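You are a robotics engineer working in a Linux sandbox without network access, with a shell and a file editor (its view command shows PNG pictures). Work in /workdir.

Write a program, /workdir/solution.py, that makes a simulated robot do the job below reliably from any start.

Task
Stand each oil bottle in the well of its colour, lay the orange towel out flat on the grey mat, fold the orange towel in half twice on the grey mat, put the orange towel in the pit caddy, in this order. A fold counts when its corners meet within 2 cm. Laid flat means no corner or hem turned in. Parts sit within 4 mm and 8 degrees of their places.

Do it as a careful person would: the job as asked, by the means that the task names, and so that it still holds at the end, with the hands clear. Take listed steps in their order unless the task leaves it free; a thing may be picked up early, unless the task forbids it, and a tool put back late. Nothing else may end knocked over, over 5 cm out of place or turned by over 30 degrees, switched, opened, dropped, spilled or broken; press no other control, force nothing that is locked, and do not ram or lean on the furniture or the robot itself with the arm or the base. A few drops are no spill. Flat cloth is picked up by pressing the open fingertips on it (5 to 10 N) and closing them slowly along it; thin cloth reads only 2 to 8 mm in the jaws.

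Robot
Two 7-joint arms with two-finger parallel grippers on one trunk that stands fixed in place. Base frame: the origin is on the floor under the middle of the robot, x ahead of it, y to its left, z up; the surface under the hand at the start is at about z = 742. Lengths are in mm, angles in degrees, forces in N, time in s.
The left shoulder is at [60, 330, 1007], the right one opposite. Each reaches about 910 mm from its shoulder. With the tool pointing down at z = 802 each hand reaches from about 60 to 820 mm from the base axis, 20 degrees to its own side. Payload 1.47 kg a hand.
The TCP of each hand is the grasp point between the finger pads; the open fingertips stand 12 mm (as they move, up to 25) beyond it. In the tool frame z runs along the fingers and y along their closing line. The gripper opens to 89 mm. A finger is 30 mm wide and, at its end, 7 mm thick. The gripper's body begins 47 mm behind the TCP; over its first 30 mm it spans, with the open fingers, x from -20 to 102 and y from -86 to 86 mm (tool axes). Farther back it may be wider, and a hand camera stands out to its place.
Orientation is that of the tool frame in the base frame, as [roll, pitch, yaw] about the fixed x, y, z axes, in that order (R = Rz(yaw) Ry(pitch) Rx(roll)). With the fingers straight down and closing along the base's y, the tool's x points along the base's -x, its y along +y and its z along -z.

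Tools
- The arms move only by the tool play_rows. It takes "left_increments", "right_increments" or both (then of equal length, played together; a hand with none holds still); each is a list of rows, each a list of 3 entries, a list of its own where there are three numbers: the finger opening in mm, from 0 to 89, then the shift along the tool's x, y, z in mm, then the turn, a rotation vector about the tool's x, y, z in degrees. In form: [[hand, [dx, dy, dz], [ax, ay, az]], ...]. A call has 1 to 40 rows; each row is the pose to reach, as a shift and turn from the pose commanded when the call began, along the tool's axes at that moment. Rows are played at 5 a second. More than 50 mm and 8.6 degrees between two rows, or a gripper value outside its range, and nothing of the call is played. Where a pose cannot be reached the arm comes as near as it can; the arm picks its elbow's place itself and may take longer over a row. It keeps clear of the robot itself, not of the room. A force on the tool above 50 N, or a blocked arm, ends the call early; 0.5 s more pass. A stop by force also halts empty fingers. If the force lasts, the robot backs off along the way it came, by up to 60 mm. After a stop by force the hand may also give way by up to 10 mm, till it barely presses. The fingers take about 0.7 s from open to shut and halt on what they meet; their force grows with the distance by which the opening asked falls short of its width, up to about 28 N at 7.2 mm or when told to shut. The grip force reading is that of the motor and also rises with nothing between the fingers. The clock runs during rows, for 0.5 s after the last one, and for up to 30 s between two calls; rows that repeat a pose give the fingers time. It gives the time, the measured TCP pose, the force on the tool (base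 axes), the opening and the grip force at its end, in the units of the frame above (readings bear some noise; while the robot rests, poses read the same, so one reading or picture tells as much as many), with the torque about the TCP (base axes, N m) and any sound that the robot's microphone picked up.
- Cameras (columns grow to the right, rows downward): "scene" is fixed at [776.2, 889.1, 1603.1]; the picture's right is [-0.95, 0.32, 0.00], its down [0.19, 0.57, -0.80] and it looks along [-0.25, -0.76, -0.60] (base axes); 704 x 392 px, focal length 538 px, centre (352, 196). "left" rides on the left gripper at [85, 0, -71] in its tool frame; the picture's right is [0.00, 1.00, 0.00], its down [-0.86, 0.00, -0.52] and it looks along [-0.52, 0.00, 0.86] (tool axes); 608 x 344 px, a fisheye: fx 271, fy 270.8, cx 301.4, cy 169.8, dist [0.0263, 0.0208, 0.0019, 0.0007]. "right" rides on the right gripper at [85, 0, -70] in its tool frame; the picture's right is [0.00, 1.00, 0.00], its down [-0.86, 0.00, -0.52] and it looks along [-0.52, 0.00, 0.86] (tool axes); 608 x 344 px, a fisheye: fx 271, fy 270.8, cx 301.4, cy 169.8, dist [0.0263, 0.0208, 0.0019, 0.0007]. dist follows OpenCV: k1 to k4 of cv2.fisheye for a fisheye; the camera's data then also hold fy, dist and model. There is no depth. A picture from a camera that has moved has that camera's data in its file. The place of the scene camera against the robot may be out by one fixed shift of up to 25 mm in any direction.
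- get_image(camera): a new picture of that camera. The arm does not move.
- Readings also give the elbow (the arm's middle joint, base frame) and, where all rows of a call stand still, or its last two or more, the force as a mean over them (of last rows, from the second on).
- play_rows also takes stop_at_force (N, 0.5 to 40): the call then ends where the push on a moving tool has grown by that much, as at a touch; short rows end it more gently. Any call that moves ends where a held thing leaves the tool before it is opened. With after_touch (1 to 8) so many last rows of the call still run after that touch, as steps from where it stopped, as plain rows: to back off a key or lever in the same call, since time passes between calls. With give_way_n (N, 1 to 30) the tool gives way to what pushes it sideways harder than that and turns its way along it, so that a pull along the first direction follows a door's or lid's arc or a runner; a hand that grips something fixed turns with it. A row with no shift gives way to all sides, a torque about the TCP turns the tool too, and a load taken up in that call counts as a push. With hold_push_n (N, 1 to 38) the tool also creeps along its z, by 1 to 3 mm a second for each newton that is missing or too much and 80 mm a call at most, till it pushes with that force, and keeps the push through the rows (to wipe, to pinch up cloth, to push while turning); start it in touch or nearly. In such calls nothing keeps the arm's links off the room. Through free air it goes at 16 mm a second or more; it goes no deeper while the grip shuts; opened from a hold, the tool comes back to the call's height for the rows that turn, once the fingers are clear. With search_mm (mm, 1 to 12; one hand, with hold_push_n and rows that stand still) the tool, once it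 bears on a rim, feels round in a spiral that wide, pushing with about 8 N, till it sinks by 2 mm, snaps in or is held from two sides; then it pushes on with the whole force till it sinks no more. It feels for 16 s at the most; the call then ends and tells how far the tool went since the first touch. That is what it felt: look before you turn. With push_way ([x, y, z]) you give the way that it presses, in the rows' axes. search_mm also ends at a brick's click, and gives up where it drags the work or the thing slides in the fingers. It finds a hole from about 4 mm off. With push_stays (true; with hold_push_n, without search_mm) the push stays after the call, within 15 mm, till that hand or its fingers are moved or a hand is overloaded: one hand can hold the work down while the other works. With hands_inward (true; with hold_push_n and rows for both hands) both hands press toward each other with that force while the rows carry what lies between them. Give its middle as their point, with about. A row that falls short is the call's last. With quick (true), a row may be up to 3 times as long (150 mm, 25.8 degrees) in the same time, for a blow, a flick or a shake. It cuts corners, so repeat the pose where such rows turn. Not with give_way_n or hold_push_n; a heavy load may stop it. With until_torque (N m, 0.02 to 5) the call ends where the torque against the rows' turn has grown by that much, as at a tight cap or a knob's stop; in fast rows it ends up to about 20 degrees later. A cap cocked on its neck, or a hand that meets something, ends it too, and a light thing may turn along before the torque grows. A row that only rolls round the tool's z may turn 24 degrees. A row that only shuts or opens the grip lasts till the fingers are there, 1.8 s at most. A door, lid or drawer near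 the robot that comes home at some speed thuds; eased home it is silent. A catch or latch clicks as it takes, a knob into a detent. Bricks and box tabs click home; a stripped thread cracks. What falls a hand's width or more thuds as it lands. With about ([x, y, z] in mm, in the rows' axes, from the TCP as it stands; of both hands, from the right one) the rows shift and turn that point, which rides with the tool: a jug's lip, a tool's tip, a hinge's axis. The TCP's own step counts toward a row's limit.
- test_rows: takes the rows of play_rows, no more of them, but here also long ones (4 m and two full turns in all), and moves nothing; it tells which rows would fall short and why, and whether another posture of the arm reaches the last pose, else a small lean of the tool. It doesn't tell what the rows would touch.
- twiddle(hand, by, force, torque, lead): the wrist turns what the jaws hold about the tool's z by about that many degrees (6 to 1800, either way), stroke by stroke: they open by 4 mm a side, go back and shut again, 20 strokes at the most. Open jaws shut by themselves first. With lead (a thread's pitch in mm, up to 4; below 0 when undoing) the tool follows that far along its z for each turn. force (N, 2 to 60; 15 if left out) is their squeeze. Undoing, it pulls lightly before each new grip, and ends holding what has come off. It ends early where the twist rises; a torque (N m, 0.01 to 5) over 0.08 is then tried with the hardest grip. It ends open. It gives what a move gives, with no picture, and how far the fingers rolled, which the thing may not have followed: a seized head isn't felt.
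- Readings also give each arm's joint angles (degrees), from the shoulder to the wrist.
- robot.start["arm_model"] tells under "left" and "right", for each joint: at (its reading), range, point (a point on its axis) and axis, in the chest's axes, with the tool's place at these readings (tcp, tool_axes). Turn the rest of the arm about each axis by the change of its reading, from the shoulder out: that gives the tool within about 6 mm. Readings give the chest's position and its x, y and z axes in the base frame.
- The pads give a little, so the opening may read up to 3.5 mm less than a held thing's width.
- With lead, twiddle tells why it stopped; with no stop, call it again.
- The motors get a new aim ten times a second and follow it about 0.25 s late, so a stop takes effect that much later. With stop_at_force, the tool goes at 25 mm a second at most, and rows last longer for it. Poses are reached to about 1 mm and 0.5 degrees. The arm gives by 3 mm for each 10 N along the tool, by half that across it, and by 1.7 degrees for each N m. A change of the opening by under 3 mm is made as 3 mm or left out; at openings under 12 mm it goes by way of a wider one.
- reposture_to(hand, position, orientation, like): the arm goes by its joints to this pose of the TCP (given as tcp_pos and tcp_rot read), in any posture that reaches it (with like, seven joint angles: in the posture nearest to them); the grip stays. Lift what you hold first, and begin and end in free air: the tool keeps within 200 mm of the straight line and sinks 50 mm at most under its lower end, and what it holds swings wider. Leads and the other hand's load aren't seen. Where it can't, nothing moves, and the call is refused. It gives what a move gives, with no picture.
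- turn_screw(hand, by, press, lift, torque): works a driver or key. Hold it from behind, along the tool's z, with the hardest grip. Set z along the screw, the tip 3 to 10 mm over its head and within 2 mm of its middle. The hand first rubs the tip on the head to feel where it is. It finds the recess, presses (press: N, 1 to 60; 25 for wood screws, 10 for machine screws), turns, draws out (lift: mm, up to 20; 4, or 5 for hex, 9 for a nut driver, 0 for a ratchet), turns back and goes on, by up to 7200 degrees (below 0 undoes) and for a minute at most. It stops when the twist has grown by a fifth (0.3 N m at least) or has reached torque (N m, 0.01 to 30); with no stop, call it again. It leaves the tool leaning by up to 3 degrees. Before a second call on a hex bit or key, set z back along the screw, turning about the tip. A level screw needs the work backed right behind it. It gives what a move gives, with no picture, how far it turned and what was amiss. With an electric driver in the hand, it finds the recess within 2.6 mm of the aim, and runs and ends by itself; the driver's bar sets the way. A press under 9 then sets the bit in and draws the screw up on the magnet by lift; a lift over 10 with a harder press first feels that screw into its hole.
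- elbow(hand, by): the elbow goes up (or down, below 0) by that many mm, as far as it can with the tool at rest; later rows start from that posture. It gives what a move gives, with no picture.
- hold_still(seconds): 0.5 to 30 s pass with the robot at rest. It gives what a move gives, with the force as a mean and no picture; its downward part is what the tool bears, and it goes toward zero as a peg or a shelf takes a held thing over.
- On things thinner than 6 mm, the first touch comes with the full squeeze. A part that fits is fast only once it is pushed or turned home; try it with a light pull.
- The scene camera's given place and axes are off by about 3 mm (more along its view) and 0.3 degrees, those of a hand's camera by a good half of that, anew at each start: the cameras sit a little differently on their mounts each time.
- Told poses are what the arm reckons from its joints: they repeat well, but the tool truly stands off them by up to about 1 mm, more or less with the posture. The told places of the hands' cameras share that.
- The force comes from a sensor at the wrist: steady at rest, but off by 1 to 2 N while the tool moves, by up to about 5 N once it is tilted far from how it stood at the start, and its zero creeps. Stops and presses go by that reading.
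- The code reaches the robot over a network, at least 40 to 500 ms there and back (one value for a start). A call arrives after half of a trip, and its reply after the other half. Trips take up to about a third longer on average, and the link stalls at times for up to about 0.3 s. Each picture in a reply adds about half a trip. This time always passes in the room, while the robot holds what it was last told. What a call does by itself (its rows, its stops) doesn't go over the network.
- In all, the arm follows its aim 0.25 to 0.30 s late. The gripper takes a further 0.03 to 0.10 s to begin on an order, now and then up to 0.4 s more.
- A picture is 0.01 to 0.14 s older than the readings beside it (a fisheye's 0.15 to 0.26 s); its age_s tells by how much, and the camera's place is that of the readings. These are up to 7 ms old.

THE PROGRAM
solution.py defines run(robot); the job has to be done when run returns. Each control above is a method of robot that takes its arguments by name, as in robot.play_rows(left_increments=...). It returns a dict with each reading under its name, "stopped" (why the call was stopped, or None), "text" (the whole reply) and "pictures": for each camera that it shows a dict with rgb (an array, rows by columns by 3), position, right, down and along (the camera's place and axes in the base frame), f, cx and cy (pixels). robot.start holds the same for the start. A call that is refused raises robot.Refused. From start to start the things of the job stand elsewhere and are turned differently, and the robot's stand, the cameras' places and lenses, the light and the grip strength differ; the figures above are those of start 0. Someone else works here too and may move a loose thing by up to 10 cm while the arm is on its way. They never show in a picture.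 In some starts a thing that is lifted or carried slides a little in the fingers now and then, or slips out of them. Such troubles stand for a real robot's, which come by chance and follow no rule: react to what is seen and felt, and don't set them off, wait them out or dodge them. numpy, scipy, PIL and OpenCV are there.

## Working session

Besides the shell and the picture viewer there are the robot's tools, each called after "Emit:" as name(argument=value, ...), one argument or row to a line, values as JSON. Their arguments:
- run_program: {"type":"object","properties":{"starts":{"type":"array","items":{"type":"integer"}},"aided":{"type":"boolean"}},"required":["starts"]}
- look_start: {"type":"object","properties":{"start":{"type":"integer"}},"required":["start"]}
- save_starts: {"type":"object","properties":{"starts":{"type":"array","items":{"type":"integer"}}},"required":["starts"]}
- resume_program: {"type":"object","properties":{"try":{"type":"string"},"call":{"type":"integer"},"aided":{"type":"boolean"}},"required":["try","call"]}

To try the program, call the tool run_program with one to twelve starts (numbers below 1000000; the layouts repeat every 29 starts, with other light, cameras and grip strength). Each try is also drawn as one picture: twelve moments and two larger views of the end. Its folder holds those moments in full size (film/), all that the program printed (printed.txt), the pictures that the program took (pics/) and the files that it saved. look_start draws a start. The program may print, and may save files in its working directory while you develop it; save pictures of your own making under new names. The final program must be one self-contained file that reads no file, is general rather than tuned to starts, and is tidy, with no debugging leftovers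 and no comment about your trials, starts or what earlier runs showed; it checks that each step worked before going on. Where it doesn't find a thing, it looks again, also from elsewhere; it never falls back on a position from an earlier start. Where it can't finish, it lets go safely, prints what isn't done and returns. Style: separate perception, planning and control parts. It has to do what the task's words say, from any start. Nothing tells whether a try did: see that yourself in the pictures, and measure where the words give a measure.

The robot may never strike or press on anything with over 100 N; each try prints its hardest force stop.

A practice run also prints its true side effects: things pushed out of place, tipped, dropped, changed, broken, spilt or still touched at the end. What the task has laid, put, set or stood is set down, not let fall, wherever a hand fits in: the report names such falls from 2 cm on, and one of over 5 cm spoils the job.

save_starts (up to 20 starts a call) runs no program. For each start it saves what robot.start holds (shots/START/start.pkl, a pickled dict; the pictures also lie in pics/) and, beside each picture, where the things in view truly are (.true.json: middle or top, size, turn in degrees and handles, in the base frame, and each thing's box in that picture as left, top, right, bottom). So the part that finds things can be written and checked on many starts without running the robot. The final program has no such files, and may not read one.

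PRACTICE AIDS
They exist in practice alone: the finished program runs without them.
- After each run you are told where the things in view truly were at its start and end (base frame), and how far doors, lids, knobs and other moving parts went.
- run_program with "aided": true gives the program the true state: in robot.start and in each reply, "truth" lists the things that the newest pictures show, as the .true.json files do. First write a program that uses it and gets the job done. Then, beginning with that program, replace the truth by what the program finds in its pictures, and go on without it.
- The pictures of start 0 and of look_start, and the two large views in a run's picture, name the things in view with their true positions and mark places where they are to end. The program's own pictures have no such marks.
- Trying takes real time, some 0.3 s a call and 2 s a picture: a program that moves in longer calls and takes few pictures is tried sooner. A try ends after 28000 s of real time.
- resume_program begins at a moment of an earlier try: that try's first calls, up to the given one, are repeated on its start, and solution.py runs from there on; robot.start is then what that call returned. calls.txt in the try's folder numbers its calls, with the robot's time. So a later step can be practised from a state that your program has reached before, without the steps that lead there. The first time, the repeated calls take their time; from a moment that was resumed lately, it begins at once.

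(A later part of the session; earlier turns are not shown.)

```bash
cd /workdir; cat dev/e43.py dev/hook.py src/e_bottles.py
```

```text
ROUNDS=14; BIAS=3.; SKEW=1.8; SHORT=9.; ALONG=75.; GAP=8.; OPENING=44.; FORCE=16.
def cs(): return np.array(true('orange towel')['own_corners'],float)
def iv(v): return '(%s)'%','.join('%d'%round(x) for x in v)
def size(T,out=None):
    box=T.cloth.box(T.mat.out if out is None else out); return f'[{DBG.n}] {box.depth:.0f}x{box.width:.0f}'
def run(robot):
    global OPENING,FORCE
    A=Arms(robot)
    A.unwind('right',rest_pose('right')); A.unwind('left',rest_pose('left'))
    B=Bottles(A); B.stand_all(); print()
    T=Towel(A,B.caddy); T.find_mat(); xy=T.mat.place(100.,400.)
    if T.mat.middle[1]>-230: OPENING,FORCE=56.,12.
    if not T.spread(xy): return
    c=cs(); o=sorted(range(4),key=lambda i:c[i,0]); D,Aq=sorted(o[:2],key=lambda i:-c[i,1]); C,Bq=sorted(o[2:],key=lambda i:-c[i,1])
    def stack(out):
        c=cs(); M=np.array([[*out,0],[*left_of(out),0],[0,0,1]]); d=(c-c[Aq])@M.T
        return f"B{iv(d[Bq])} C{iv(d[C])} D{iv(d[D])} max {max(norm((a-b)[:2]) for a,b in combinations(c,2)):.0f}"
    T.look(T.fold_across(),380.); c=cs()
    print('F1',size(T),'C-D',iv(c[C]-c[D]),'B-A',iv(c[Bq]-c[Aq]),end=' ')
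    T.look(T.fold_along(),330.)
    print('F2',OPENING,size(T),stack(T.mat.out))
    if T.cloth.box(T.mat.out).width>160: return
    T.stow()
    A.travel({'right':rest_pose('right')})
    T.cloth=find_towel(A.look('left',view_pose('left',T.caddy.tray,300.)),T.caddy.tray,755.)
    print('IN',size(T,-T.caddy.inward),stack(-T.caddy.inward),'A at %.0f'%((cs()[Aq,:2]-T.caddy.tray)@T.caddy.inward))


# ---- development hook (not part of the final program)
import pickle as _pk
class DBG: n=0; truth={}; log=open('log.txt','w')
def dbg(*a): print(*a,file=DBG.log,flush=True)
def true(name,top=False): return DBG.truth.get((name,top))
def r1(v): return np.round(np.asarray(v,float),1).tolist()
class _Robot:
    def __init__(s,r):
        s._r=r; s.start=r.start; s.Refused=r.Refused
        DBG.truth.update({(t['name'],'top' in t):t for t in r.start.get('truth') or []})
    def get_image(s,**k):
        x=s._r.get_image(**k); s.t=x.get('truth') or []
        DBG.truth.update({(t['name'],'top' in t):t for t in s.t}); return x
    def __getattr__(s,n):
        f=getattr(s._r,n)
        def g(**k):
            x=f(**k); hs=[h for h in HANDS if h+'_increments' in k or k.get('hand')==h]
            o={a:b for a,b in k.items() if 'increments' not in a and a not in('position','orientation','like','hand')}
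            dbg(f"   . {x['time']} {n[:4]}",*[f"{h[0]}{len(k.get(h+'_increments',[]))} {r1(x[h+'_tcp_pos'])} F{x[h+'_force']} w{x[h+'_gripper_width']}/{x[h+'_grasp_force']} q{np.round(x[h+'_joint angles']).astype(int).tolist()} e{np.int32(x[h+'_elbow']).tolist()}" for h in hs],o or '',(x['stopped'] or '').replace('the commanded pose','')[:150],('|'+x['text'][-400:] if 'search_mm' in k else ''),*[l for l in x['text'].splitlines() if 'sound' in l or 'thud' in l or 'short' in l])
            return x
        return g
_pic=Arms.picture
def _picture(self,hand):
    p=_pic(self,hand); DBG.n+=1
    _pk.dump({'pic':p,'truth':self.robot.t,'tool':tuple(self.pose(hand)),'hand':hand,'width':self.width(hand)},open(f'v_{DBG.n:02d}_{hand}.pkl','wb'))
    t=[t for t in self.robot.t if t['name']=='orange towel']
    dbg(f'pic {DBG.n} {hand}',*([np.int32(t[0]['own_corners']).tolist(),t[0]['lies_open']] if t else []))
    return p
Arms.picture=_picture
_play=Arms.play
def _p(self,rows,**o):
    ok=_play(self,rows,**o)
    for h,q in rows[-1].items():
        e=self.pose(h).pos-q.pos; a=np.degrees((self.turn(h).inv()*rotation(q)).magnitude())
        if ok and not o and (norm(e)>8 or a>3): dbg('   !! off',h,r1(e),round(a,1),'stretch',round(stretch(h,q)),'roll',round(roll(h,q)))
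    return ok
Arms.play=_p
_run=run
def run(robot): _run(_Robot(robot))
# ======================================================================================
# The job
# ======================================================================================

class GiveUp(Exception):
    """A step can't be finished."""


class Bottles:
    """Finds the caddy and stands the bottles in its wells."""

    SWEEP = ((600.0, 120.0), (740.0, 60.0), (580.0, -80.0), (660.0, 290.0), (450.0, 120.0))
    OPENING = 46.0

    def __init__(self, arms):
        self.arms = arms
        self.caddy = None
        self.standing = {}

    def read(self, picture, middle, held=None):
        """Updates the caddy and the bottles from a picture; also returns the rings in it."""
        rings = find_rings(picture, middle, 320.0)
        standing = find_standing(picture, middle, 320.0)
        standing.pop(held, None)
        if self.caddy:
            caddy = refit_caddy(self.caddy, rings, standing)
        else:
            row = find_row(rings)
            caddy = row and read_caddy(picture, row)
        if caddy:
            self.caddy, self.standing = caddy, standing
        return bool(caddy), rings

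    def survey(self, held=None):
        """Looks for the caddy where it was, then all over the table, and then at it closely."""
        def view(xy, height, turn=0.0):
            pose = view_pose("left", xy, height, bearing("left", xy) + turn)
            pose = pose._replace(grip=self.arms.grip["left"] if held else OPEN)
            return self.read(self.arms.look("left", pose), xy, held)

        def closely(turn=0.0):
            return view(self.caddy.tray - 70.0 * self.caddy.inward, 300.0, turn)[0]

        if self.caddy and closely():
            return
        for xy in self.SWEEP:
            found, rings = view(xy, 430.0)
            named = [ring.xy for ring in rings if ring.colour]
            for turn in (0.0, 50.0, -50.0):
                if not found and len(named) >= 2:
                    found = view(np.median(named, axis=0), 300.0, turn)[0]
            if found and (closely() or closely(50.0)):
                return
        raise GiveUp("the caddy was not found")

    def left_to_do(self):
        return [colour for colour in self.caddy.order if colour not in self.standing
                or norm(self.standing[colour] - self.caddy.well(colour)) > 6.0]

    def holds(self, hand):
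        return 20.0 < self.arms.width(hand) < 31.0

    def pick(self, grasp, colour):
        """Takes an upright bottle; returns where its foot is in the tool's frame, or None."""
        arms, hand, xy = self.arms, grasp.hand, self.standing[colour]

        def over(lift, grip=self.OPENING):
            return bottle_pose(grasp, xy, grasp.pick_yaw, lift, grip)

        picture = arms.look(hand, drawn_in(hand, over(OVER_BOTTLES)))
        seen = find_standing(picture, xy, 60.0).get(colour)
        if seen is None or norm(seen - xy) > 15.0:
            return None
        xy = self.standing[colour] = seen
        arms.move({hand: over(48.0)}, step=25.0)
        if arms.move({hand: over(0.0)}, step=5.0, stop_at_force=5.0):
            arms.set_grip([hand], 0.0, least=3)
            foot = arms.turn(hand).inv().apply([0.0, 0.0, FLOOR - arms.pose(hand).pos[2]])
            if self.holds(hand) and arms.move({hand: over(OVER_BOTTLES, 0.0)}, step=25.0):
                return foot
        self.let_go(hand)
        return None

    def let_go(self, hand):
        self.arms.set_grip([hand], self.OPENING - 4.0, least=2)
        rise = FLOOR + GRIP_HEIGHT + OVER_BOTTLES - self.arms.pose(hand).pos[2]
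        self.arms.shift([hand], z=max(rise, 0.0), step=25.0)

    def find_well(self, grasp, colour):
        """Carries a bottle over its well; returns the well's exact place."""
        for _ in range(3):
            well = self.caddy.well(colour)
            pose = bottle_pose(grasp, well, grasp.place_yaw, OVER_BOTTLES, 0.0)
            picture = self.arms.look(grasp.hand, drawn_in(grasp.hand, pose))
            if not self.holds(grasp.hand):
                break
            for ring in find_rings(picture, well, 60.0):
                if ring.colour in (colour, None) and norm(ring.xy - well) < 10.0:
                    return ring.xy
            self.survey(held=colour)
        return None

    def seat(self, grasp, colour, foot, well):
        """Lines the held bottle up with its well and lowers it in. True once it stands in it."""
        arms, hand = self.arms, grasp.hand
        across = way(grasp.place_yaw), left_of(way(grasp.place_yaw))
        seated = bottle_pose(grasp, well, grasp.place_yaw, 0.0, 0.0)
        arms.move({hand: shifted(seated, z=RIM - FLOOR + 22.0)}, step=25.0)
        if not arms.move({hand: shifted(seated, z=RIM - FLOOR + 3.0)}, step=5.0, rest=2, stop_at_force=3.0):
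            arms.shift([hand], z=4.0, rest=2)
        for trial in ((0, 0), (0, 0), (-1, 0), (1, 0), (0, 1), (0, -1), (-2, 0), (2, 0)):
            for _ in range(2):
                if not self.holds(hand):
                    return False
                place = arms.pose(hand).pos + arms.turn(hand).apply(foot)
                miss = miss_of_foot(arms.picture(hand), place, well, colour)
                if miss is None:
                    return False
                miss = miss + 1.1 * (np.array(trial) @ across)
                dbg('   miss',r1(np.array(across)@miss),trial)
                if norm(miss) < 0.5:
                    break
                arms.shift([hand], miss, rest=2)
                if norm(miss) < 2.0:
                    break
            above = arms.pose(hand)
            m0=np.array(arms.reading[hand+'_moment']); f0=arms.force(hand)
            ok=arms.shift([hand], z=-12.0, step=1.5, stop_at_force=3.0)
            if not ok:
                arms.wait(0.5); m=np.array(arms.reading[hand+'_moment'])-m0; f=arms.force(hand)-f0
                dbg('   rim F',r1(f),'M',m.round(3),'contact',r1(np.array(across)@(np.array([-m[1],m[0]])*1000/f[2])))
            else:
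                arms.shift([hand], z=seated.pos[2] - 4.0 - arms.pose(hand).pos[2], step=4.0, stop_at_force=5.0)
            if arms.pose(hand).pos[2] < seated.pos[2] + 12.0:
                print(colour[0],'in',trial,round(arms.pose(hand).pos[2]-seated.pos[2],1),end='; ')
                return True
            print('rim',end=' ')
            arms.shift([hand], z=above.pos[2] - arms.pose(hand).pos[2], rest=2)
        return False

    def put_back(self, grasp, xy):
        arms, hand = self.arms, grasp.hand
        print('put back',end=' ')
        arms.shift([hand], z=max(FLOOR + GRIP_HEIGHT + OVER_BOTTLES - arms.pose(hand).pos[2], 0.0))
        arms.move({hand: [bottle_pose(grasp, xy, grasp.pick_yaw, lift, 0.0) for lift in (OVER_BOTTLES, 30.0)]}, step=25.0)
        arms.move({hand: bottle_pose(grasp, xy, grasp.pick_yaw, -5.0, 0.0)}, step=4.0, stop_at_force=4.0)

    def stand(self, colour):
        grasp = plan_bottle(self.caddy, self.standing[colour], colour, ["left"])
        dbg(colour,grasp)
        foot = self.pick(grasp, colour)
        if foot is None:
            print('no pick',colour,end=' ')
            return False
        home = np.array([self.caddy.row, self.caddy.inward]) @ (self.standing[colour] - self.caddy.middle)
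        well = self.find_well(grasp, colour)
        done = well is not None and self.seat(grasp, colour, foot, well)
        if not done and self.holds(grasp.hand):
            self.put_back(grasp, self.caddy.middle + home @ [self.caddy.row, self.caddy.inward])
        self.let_go(grasp.hand)
        return done

    def stand_all(self):
        for _ in range(6):
            self.survey()
            colours = self.left_to_do()
            dbg('survey',self.caddy,self.standing,colours)
            if not colours:
                return
            missing=[c for c in colours if c not in self.standing]
            if missing: print('missing',missing)
            colours=[c for c in colours if c in self.standing]
            if not colours: break
            grasp = plan_bottle(self.caddy, self.caddy.tray, self.caddy.order[2], ["left"])
            for colour in colours if way(grasp.place_yaw) @ self.caddy.row > 0 else colours[::-1]:
                if not self.stand(colour):
                    break
        raise GiveUp("not every bottle stands in its well")
```

```bash
cd /workdir; cat src/b_see.py src/b_see2.py
```

```text
# ======================================================================================
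# Perception
# ======================================================================================

def gripper_mask(picture, tool):
    """Pixels that the hand's own fingers and body may cover."""
    half = tool.grip / 2
    reach = TIP - 13.0 * (tool.grip / OPEN) ** 3
    boxes = [((-22, 24), (-70, 70), (-75, -50))]
    for side in (-1, 1):
        boxes.append(((-17, 17), (side * (half - 3), side * (half + 12)), (-25, reach + 3)))
        boxes.append(((-17, 19), (side * (half - 3), side * (half + 24)), (-50, reach - 32)))
    mask = np.zeros(picture["rgb"].shape[:2], np.uint8)
    for xs, ys, zs in boxes:
        points = [(x, y, z) for x in xs for y in np.linspace(*ys, 5) for z in zs]
        pixels = project(picture, tool.pos + rotation(tool).apply(points))
        cv2.fillConvexPoly(mask, cv2.convexHull(np.int32(np.clip(pixels, -2000, 2000))), 1)
    return mask


def sample(picture, points):
    """Colours (0 to 1) at a grid of points, and where the camera really sees them."""
    pixels = project(picture, points).astype(np.float32)
    columns, rows = pixels[..., 0], pixels[..., 1]
    rgb = cv2.remap(picture["rgb"], columns, rows, cv2.INTER_LINEAR).astype(np.float32) / 255
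    seen = cv2.remap(1 - picture["covered"], columns, rows, cv2.INTER_NEAREST) > 0
    seen &= np.hypot(columns - picture["cx"], rows - picture["cy"]) < 1.13 * picture["f"]
    return rgb, seen


class Plan:
    """A picture laid out on a level plane; rows run along x and columns along y."""

    def __init__(self, picture, middle, half, z, step):
        self.step, self.z = step, z
        half = np.broadcast_to(half, 2)
        self.origin = np.asarray(middle, float)[:2] - half
        x, y = np.meshgrid(*[o + np.arange(0, 2 * h + step / 2, step)
                             for o, h in zip(self.origin, half)], indexing="ij")
        self.xy = np.dstack([x, y])
        self.rgb, self.seen = sample(picture, np.dstack([x, y, np.full_like(x, z)]))
        self.hue, self.saturation, self.value = cv2.split(cv2.cvtColor(self.rgb, cv2.COLOR_RGB2HSV))

    def place(self, row, column):
        return self.origin + self.step * np.array([row, column], float)

    def at(self, layer, xy):
        """Values of a layer at places; 0 off the plan."""
        index = (np.asarray(xy, float).reshape(1, -1, 2) - self.origin) / self.step
        index = index.astype(np.float32)
        values = cv2.remap(np.float32(layer), index[..., 1], index[..., 0], cv2.INTER_LINEAR)
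        return values.reshape(np.shape(xy)[:-1])

    def disc(self, radius):
        size = 2 * int(round(radius / self.step)) + 1
        return cv2.getStructuringElement(cv2.MORPH_ELLIPSE, (size, size))

    def coloured(self, colour):
        least = 0.55 if colour == "yellow" else 0.38
        width = 11.0 if colour in ("red", "yellow") else 22.0
        return ((np.abs(wrap(self.hue - HUES[colour])) < width) & (self.saturation > least)
                & (self.value > 0.12) & self.seen)


def circle(radius, count=24):
    return radius * np.array([way(a) for a in np.arange(count) * 360.0 / count])


# -------------------------------------------------------------------- bottles and caddy

Ring = namedtuple("Ring", "xy colour")


def band_kernel(step, inner, outer, facing=0.0, span=180.0):
    """Averages over a ring, or over its arc within `span` of a heading."""
    size = int(np.ceil(outer / step)) + 1
    x, y = np.mgrid[-size:size + 1, -size:size + 1] * step
    r = np.hypot(x, y)
    kernel = np.clip((outer - r) / step + 0.5, 0, 1) * np.clip((r - inner) / step + 0.5, 0, 1)
    kernel *= np.abs(wrap(np.degrees(np.arctan2(y, x)) - facing)) <= span
    return np.float32(kernel / kernel.sum())


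def fit_circle(plan, layer, near, slack, high, low, facing=0.0, span=180.0):
    """The centre round which a layer is high between one pair of radii and low between another,
    and by how much."""
    fit = (cv2.filter2D(layer, -1, band_kernel(plan.step, *high, facing, span))
           - cv2.filter2D(layer, -1, band_kernel(plan.step, *low, facing, span)))
    fit[np.linalg.norm(plan.xy - near, axis=2) > slack] = -1.0
    weight = np.maximum(fit - 0.93 * fit.max(), 0)
    if not weight.any():
        return near, 0.0
    return (plan.xy * weight[..., None]).sum((0, 1)) / weight.sum(), float(fit.max())


def centre_ring(picture, xy):
    """The exact middle of a bright ring round a dark hole that lies near xy."""
    plan = Plan(picture, xy, 24.0, RIM, 0.4)
    value = np.minimum(plan.value, np.percentile(plan.at(plan.value, xy + circle(15.3)), 60))
    return fit_circle(plan, value, xy, 5.0, (14.0, 16.6), (10.0, 12.6))[0]


def miss_of_foot(picture, foot, well, colour):
    """How far a held bottle, just over its well, has to move to line up with it.

    Its foot and the ring are measured in one picture, so the camera's own errors cancel.
    """
    facing = heading(picture["position"][:2] - well)
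    plan = Plan(picture, foot, 30.0, foot[2], 0.3)
    white = plan.rgb.min(2)
    white = np.minimum(white / max(np.median(plan.at(white, foot[:2] + circle(5.0))), 0.05), 0.8)
    foot, edge = fit_circle(plan, white, foot[:2], 10.0, (11.5, 13.0), (13.0, 14.5), facing, 75.0)
    plan = Plan(picture, well, 28.0, RIM, 0.3)
    paint = np.float32(plan.saturation * plan.value * (np.abs(wrap(plan.hue - HUES[colour])) < 25))
    ring, clear = fit_circle(plan, paint, well, 6.0, (15.2, 17.0), (17.0, 18.8), facing, 70.0)
    if edge < 0.15:
        return None
    dbg('   foot',r1(foot),'ring',r1(ring-well),round(edge,2),round(clear,2))
    return (ring if clear > 0.03 else well) - foot + FOOT_HIDDEN * way(facing + 180.0)


def find_rings(picture, middle, half):
    """Empty wells. A ring that glare has bleached comes without a colour."""
    plan = Plan(picture, middle, half, RIM, 1.25)
    shade = np.log(plan.value + 0.04)
    arcs = np.sort([cv2.filter2D(shade, -1, band_kernel(plan.step, 14.0, 16.6, facing, 22.5))
                    for facing in range(0, 360, 45)], axis=0)
    contrast = arcs[:3].mean(0) - cv2.filter2D(shade, -1, band_kernel(plan.step, -1.0, 11.5))
    contrast *= cv2.erode(np.uint8(plan.seen), plan.disc(12.0))
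    peaks = (contrast > 0.6) & (contrast == cv2.dilate(contrast, plan.disc(14.0)))
    masks = {colour: plan.coloured(colour) for colour in HUES}
    rings = []
    for xy in plan.xy[peaks][np.argsort(-contrast[peaks])][:12]:
        xy = centre_ring(picture, xy)
        share = {c: plan.at(mask, xy + circle(15.3)).mean() for c, mask in masks.items()}
        colour = max(share, key=share.get)
        rings.append(Ring(xy, colour if share[colour] > 0.35 else None))
    return rings


def find_standing(picture, middle, half):
    """Places of upright bottles by colour: a coloured cap on a white shoulder."""
    plan = Plan(picture, middle, half, FLOOR + CAP_HEIGHT, 0.8)
    found = {}
    for colour in HUES:
        mask = cv2.morphologyEx(np.uint8(plan.coloured(colour)), cv2.MORPH_CLOSE, plan.disc(1.0))
        mask = cv2.morphologyEx(mask, cv2.MORPH_OPEN, plan.disc(5.5))
        count, labels, stats, _ = cv2.connectedComponentsWithStats(mask)
        palest = 0.33
        for label in range(1, count):
            if not 170 < stats[label, cv2.CC_STAT_AREA] * plan.step ** 2 < 480:
                continue
            depth = cv2.distanceTransform(np.uint8(labels == label), cv2.DIST_L2, 5)
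            depth = cv2.GaussianBlur(depth, (0, 0), 1.5)
            xy = plan.xy[depth > 0.85 * depth.max()].mean(0)
            facing = heading(picture["position"][:2] - xy)
            shoulder = [[*(xy + 12.0 * way(facing + a)), FLOOR + z]
                        for a in (-40, -20, 0, 20, 40) for z in (58.0, 63.0)]
            rgb, _ = sample(picture, np.array([shoulder]))
            tint = np.median(1 - rgb.min(2) / (rgb.max(2) + 1e-3))
            bright = np.median(rgb.max(2)) > 0.5 * plan.at(plan.value, xy + circle(5.0, 8)).mean()
            if tint < palest and bright and plan.at(plan.seen, xy + circle(11.0)).mean() > 0.8:
                palest, found[colour] = tint, xy
    return found


class Caddy(namedtuple("Caddy", "middle row side order")):
    """`middle` is the middle well, `row` the direction in which the wells follow `order`,
    and `side` says whether the tray lies to the left (1) or right (-1) of that direction."""

    @property
    def inward(self):
        return self.side * left_of(self.row)

    @property
    def tray(self):
        return self.middle + WELLS_TO_TRAY * self.inward

    def well(self, colour):
        return self.middle + (self.order.index(colour) - 2) * WELL_PITCH * self.row

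    def outline(self, margin=0.0):
        centre = self.middle + WELLS_TO_MIDDLE * self.inward
        long, short = np.array(CADDY_SIZE) / 2 + margin
        return np.array([centre + a * long * self.inward + b * short * self.row
                         for a, b in ((-1, -1), (-1, 1), (1, 1), (1, -1))])

    def distance(self, xy):
        """How far a place lies outside the caddy; below 0 inside it."""
        return -cv2.pointPolygonTest(np.float32(self.outline()), (float(xy[0]), float(xy[1])), True)


def fit_row(places, indices):
    """Middle and direction of the row of wells through places with known numbers."""
    places, along = np.array(places), (np.array(indices) - 2.0) * WELL_PITCH
    row = unit((along - along.mean()) @ (places - places.mean(0)))
    return places.mean(0) - along.mean() * row, row


def find_row(rings):
    """Five rings in a row at the wells' pitch, in their order."""
    for first, last in combinations(rings, 2):
        if abs(norm(last.xy - first.xy) - 4 * WELL_PITCH) < 7:
            wanted = np.linspace(first.xy, last.xy, 5)
            row = [min(rings, key=lambda ring: norm(ring.xy - xy)) for xy in wanted]
            if all(norm(ring.xy - xy) < 3.5 for ring, xy in zip(row, wanted)):
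                return row
    return None


def read_caddy(picture, row):
    """The caddy from its five empty wells; None if their colours can't be told."""
    named = [ring.colour for ring in row if ring.colour]
    if len(set(named)) < max(4, len(named)):
        return None
    spare = [colour for colour in HUES if colour not in named]
    order = tuple(ring.colour or spare[0] for ring in row)
    middle, direction = fit_row([ring.xy for ring in row], range(5))
    plan = Plan(picture, middle, 280.0, RIM - 10, 2.0)

    def wall_brightness(caddy):
        corners = caddy.outline(-3.0)
        walls = np.concatenate([np.linspace(corners[a], corners[b], 30)[6:]
                                for a, b in ((0, 3), (1, 2))])
        seen = plan.at(plan.seen, walls) > 0.9
        return np.median(plan.at(plan.value, walls)[seen]) if seen.sum() > 8 else 1.0

    return min((Caddy(middle, direction, side, order) for side in (1, -1)), key=wall_brightness)


def refit_caddy(caddy, rings, bottles):
    """A known caddy's new place, from its empty wells and the bottles in the others."""
    marks = [(ring.xy, ring.colour) for ring in rings] + [(xy, c) for c, xy in bottles.items()]
    named = [(xy, caddy.order.index(colour)) for xy, colour in marks if colour]
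    trials = [caddy]
    for (a, i), (b, j) in combinations(named, 2):
        if i != j and abs(norm(a - b) - abs(i - j) * WELL_PITCH) < 5:
            middle, row = fit_row([a, b], [i, j])
            trials.append(caddy._replace(middle=middle, row=row))
    best = []
    for trial in trials:
        hits = {}
        for xy, colour in marks:
            for index, name in enumerate(caddy.order):
                if colour in (name, None) and norm(xy - trial.well(name)) < 5:
                    hits.setdefault(index, xy)
        if len(hits) > len(best):
            best = hits
    if len(best) < 3:
        return None
    middle, row = fit_row(list(best.values()), list(best))
    return caddy._replace(middle=middle, row=row)


# ------------------------------------------------------------------------ mat and towel

class Mat(namedtuple("Mat", "middle out")):
    """`out` runs along the mat's sides, away from the robot."""

    @property
    def left(self):
        return left_of(self.out)

    def place(self, depth, side):
        """The place `depth` behind the mat's front edge and `side` to the left of its middle."""
        return self.middle + (depth - MAT_SIZE[0] / 2) * self.out + side * self.left

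    def depth(self, xy):
        return (xy - self.middle) @ self.out + MAT_SIZE[0] / 2

    def side(self, xy):
        return (xy - self.middle) @ self.left

    def margin(self, points):
        """How far the outermost of some points lies inside the mat."""
        offsets = np.abs((np.asarray(points) - self.middle) @ np.transpose([self.out, self.left]))
        return float((MAT_SIZE / 2 - offsets).min())


def find_mat(picture, middle):
    """The rectangle of the mat's size that is grey inside its edge and wood outside it."""
    plan = Plan(picture, middle, 600.0, TABLE, 3.0)
    red, _, blue = cv2.split(plan.rgb)
    warmth = np.clip(((red - blue) / (red + blue + 0.02) - 0.06) / 0.06, -1, 1) * plan.seen
    grid = np.dstack(np.mgrid[-122:123, -122:123] * plan.step)
    best, mat = 0.3, None
    for angle in range(-44, 45, 2):
        axes = np.transpose([way(angle), way(angle + 90)])
        beyond = (np.abs(grid @ axes) - MAT_SIZE / 2).max(2)
        outside, inside = (beyond > 0) & (beyond < 15), (beyond < 0) & (beyond > -15)
        kernel = np.float32(outside / outside.sum() - inside / inside.sum()) / 2
        fit = cv2.filter2D(np.float32(warmth), -1, kernel, borderType=cv2.BORDER_CONSTANT)
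        if fit.max() > best:
            best = fit.max()
            mat = Mat(plan.place(*np.unravel_index(fit.argmax(), fit.shape)), way(angle))
    return mat


Tip = namedtuple("Tip", "xy inward angle to_stripe index")
Edge = namedtuple("Edge", "length bulge stripe_off stripe_slant")
Edge.__doc__ = """A piece of the outline: how far it strays from its chord, how far from its middle
the stripe runs into it, and by how many degrees the stripe is out of square there."""


class Box(namedtuple("Box", "middle out depth width")):
    def place(self, depth, side):
        """The place so far behind the middle and to the left of it."""
        return self.middle + depth * self.out + side * left_of(self.out)

    @property
    def corners(self):
        return np.array([self.place(a * self.depth / 2, b * self.width / 2)
                         for a, b in ((-1, 1), (-1, -1), (1, -1), (1, 1))])


def fit_line(points):
    """A point on the line through points, and its direction."""
    return points.mean(0), np.linalg.svd(points - points.mean(0), full_matrices=False)[2][0]


def crossing(a, b):
    return a[0] + a[1] * (left_of(b[1]) @ (b[0] - a[0])) / (left_of(b[1]) @ a[1])


class Cloth:
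    """The towel's outline, counterclockwise with a point every PITCH mm."""

    PITCH = 2.0

    def __init__(self, plan, mask, white):
        contour = max(cv2.findContours(mask, cv2.RETR_EXTERNAL, cv2.CHAIN_APPROX_NONE)[0], key=len)
        points = plan.origin + plan.step * contour[:, 0, ::-1]
        points = np.mean([np.roll(points, k, 0) for k in range(-2, 3)], axis=0)
        if cv2.contourArea(np.float32(points), True) < 0:
            points = points[::-1]
        run = np.cumsum(np.linalg.norm(points - np.roll(points, 1, 0), axis=1))
        marks = np.arange(run[0], run[-1], self.PITCH)
        self.outline = np.transpose([np.interp(marks, run, column) for column in points.T])
        self.area = cv2.contourArea(np.float32(self.outline))
        self.spread = self.area / (TOWEL_LENGTH * TOWEL_WIDTH)
        self.middle = plan.xy[mask > 0].mean(0)
        tangent = np.roll(self.outline, -3, 0) - np.roll(self.outline, 3, 0)
        normal = tangent[:, ::-1] * [-1, 1] / np.linalg.norm(tangent, axis=1)[:, None].clip(1e-6)
        self.stripe = plan.xy[cv2.erode(np.uint8(white), plan.disc(3.0)) > 0]
        self.whole = plan.at(plan.seen, self.outline - 5.0 * normal).min() > 0.5

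    def run(self, first, last):
        """Indices of the outline from one index to another."""
        count = len(self.outline)
        return (first + np.arange((last - first) % count + 1)) % count

    def tips(self):
        """The corners of the outline, in their order along it."""
        ahead = np.roll(self.outline, -11, 0) - self.outline
        behind = np.roll(self.outline, 11, 0) - self.outline
        angles = np.degrees(np.arctan2(behind[:, 1], behind[:, 0])
                            - np.arctan2(ahead[:, 1], ahead[:, 0])) % 360
        least = np.min([np.roll(angles, k) for k in range(-9, 10)], axis=0)
        return [Tip(self.outline[i], unit(unit(ahead[i]) + unit(behind[i])), angles[i],
                    np.linalg.norm(self.stripe - self.outline[i], axis=1).min(initial=200.0), i)
                for i in np.flatnonzero((angles == least) & (angles < 145))]

    def edge(self, first, second):
        """Describes the outline between two tips, taken the shorter way round."""
        points = self.outline[min(self.run(first.index, second.index),
                                  self.run(second.index, first.index), key=len)]
        along, length = unit(second.xy - first.xy), norm(second.xy - first.xy)
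        bulge = np.abs((points - first.xy) @ left_of(along)).max()
        gaps = np.linalg.norm(self.stripe[:, None] - points[::3], axis=2).min(1, initial=99.0)
        if not (gaps < 8.0).any():
            return Edge(length, bulge, None, None)
        end = np.median(self.stripe[gaps < 8.0], axis=0)
        near = self.stripe[np.linalg.norm(self.stripe - end, axis=1) < 70.0]
        slant = np.degrees(np.arcsin(min(abs(unit(near.mean(0) - end) @ along), 1.0)))
        return Edge(length, bulge, (end - first.xy) @ along - length / 2, slant)

    def is_flat(self):
        """Whether the outline has the towel's full size and four square corners."""
        box = self.box(way(0.0))
        tips = np.array([tip.xy for tip in self.tips() if tip.angle < 120.0] or [self.middle])
        gaps = np.linalg.norm(tips[:, None] - box.corners, axis=2).min(0)
        return (self.spread > 0.965 and gaps.max() < 24.0 and max(box.depth, box.width) > TOWEL_LENGTH
                and min(box.depth, box.width) > TOWEL_WIDTH - 7.0)

    def corners(self, box):
        """Where the lines along the four sides meet: near left, near right, far right, far left."""
        ends, lines = box.corners, []
        for start, end in zip(ends, np.roll(ends, -1, 0)):
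            along, across = ((self.outline - start) @ axis for axis in (unit(end - start), left_of(unit(end - start))))
            lines.append(fit_line(self.outline[(np.abs(along / norm(end - start) - 0.5) < 0.36) & (np.abs(across) < 40.0)]))
        return np.array([crossing(lines[k - 1], lines[k]) for k in range(4)])

    def reach(self, xy, direction):
        """How far the outline lies from a place inside it."""
        along, beside = ((self.outline - xy) @ axis for axis in (direction, left_of(direction)))
        return float(np.median(along[(along > 0.0) & (np.abs(beside) < 20.0)]))

    def box(self, out):
        """The least rectangle round the outline; its `out` is the side nearest to that given."""
        angle = cv2.minAreaRect(np.float32(self.outline))[2]
        out = max((way(angle + 90 * k) for k in range(4)), key=lambda side: side @ out)
        axes = np.array([out, left_of(out)])
        low, high = np.percentile(self.outline @ axes.T, [2, 98], axis=0)
        return Box((low + high) / 2 @ axes, out, *(high - low))


def find_towel(picture, middle, z=TABLE + 4.0):
    """The largest orange patch, with the white stripe that runs through it."""
    plan = Plan(picture, middle, 480.0, z, 1.25)
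    red, green, _ = cv2.split(plan.rgb)
    tint = cv2.GaussianBlur((red - green) / (red + green + 0.04), (0, 0), 0.8)
    vivid = (tint > 0.175) & (plan.saturation > 0.55) & plan.seen
    core = np.uint8(vivid & (np.abs(plan.hue - 23.0) < 9.0))
    core = cv2.morphologyEx(core, cv2.MORPH_OPEN, plan.disc(4.0))
    count, labels = cv2.connectedComponents(cv2.dilate(core, plan.disc(22.0)))
    areas = np.bincount(labels[core > 0], minlength=count) * plan.step ** 2
    reds = np.bincount(labels[vivid & (np.abs(wrap(plan.hue)) < 8.0)], minlength=count)
    areas[reds * plan.step ** 2 > 0.15 * areas] = 0.0        # the tape gun's roll has a red hub
    if areas.max() < 9000.0:
        return None
    near = labels == areas.argmax()
    core = near & (core > 0)
    orange = near & (tint > 0.62 * np.median(tint[core])) & (plan.hue > 8.0) & (plan.hue < 40.0)
    orange = cv2.morphologyEx(np.uint8(orange & plan.seen), cv2.MORPH_OPEN, plan.disc(2.5))
    between = cv2.morphologyEx(orange, cv2.MORPH_CLOSE, plan.disc(45.0)) > 0
    level = cv2.blur(green * core, (91, 91)) / cv2.blur(np.float32(core), (91, 91)).clip(1e-3)
    white = between & (plan.saturation < 0.3) & (green > 1.25 * level)
    mask = cv2.morphologyEx(orange | np.uint8(white), cv2.MORPH_CLOSE, plan.disc(4.0))
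    return Cloth(plan, mask, white)
```

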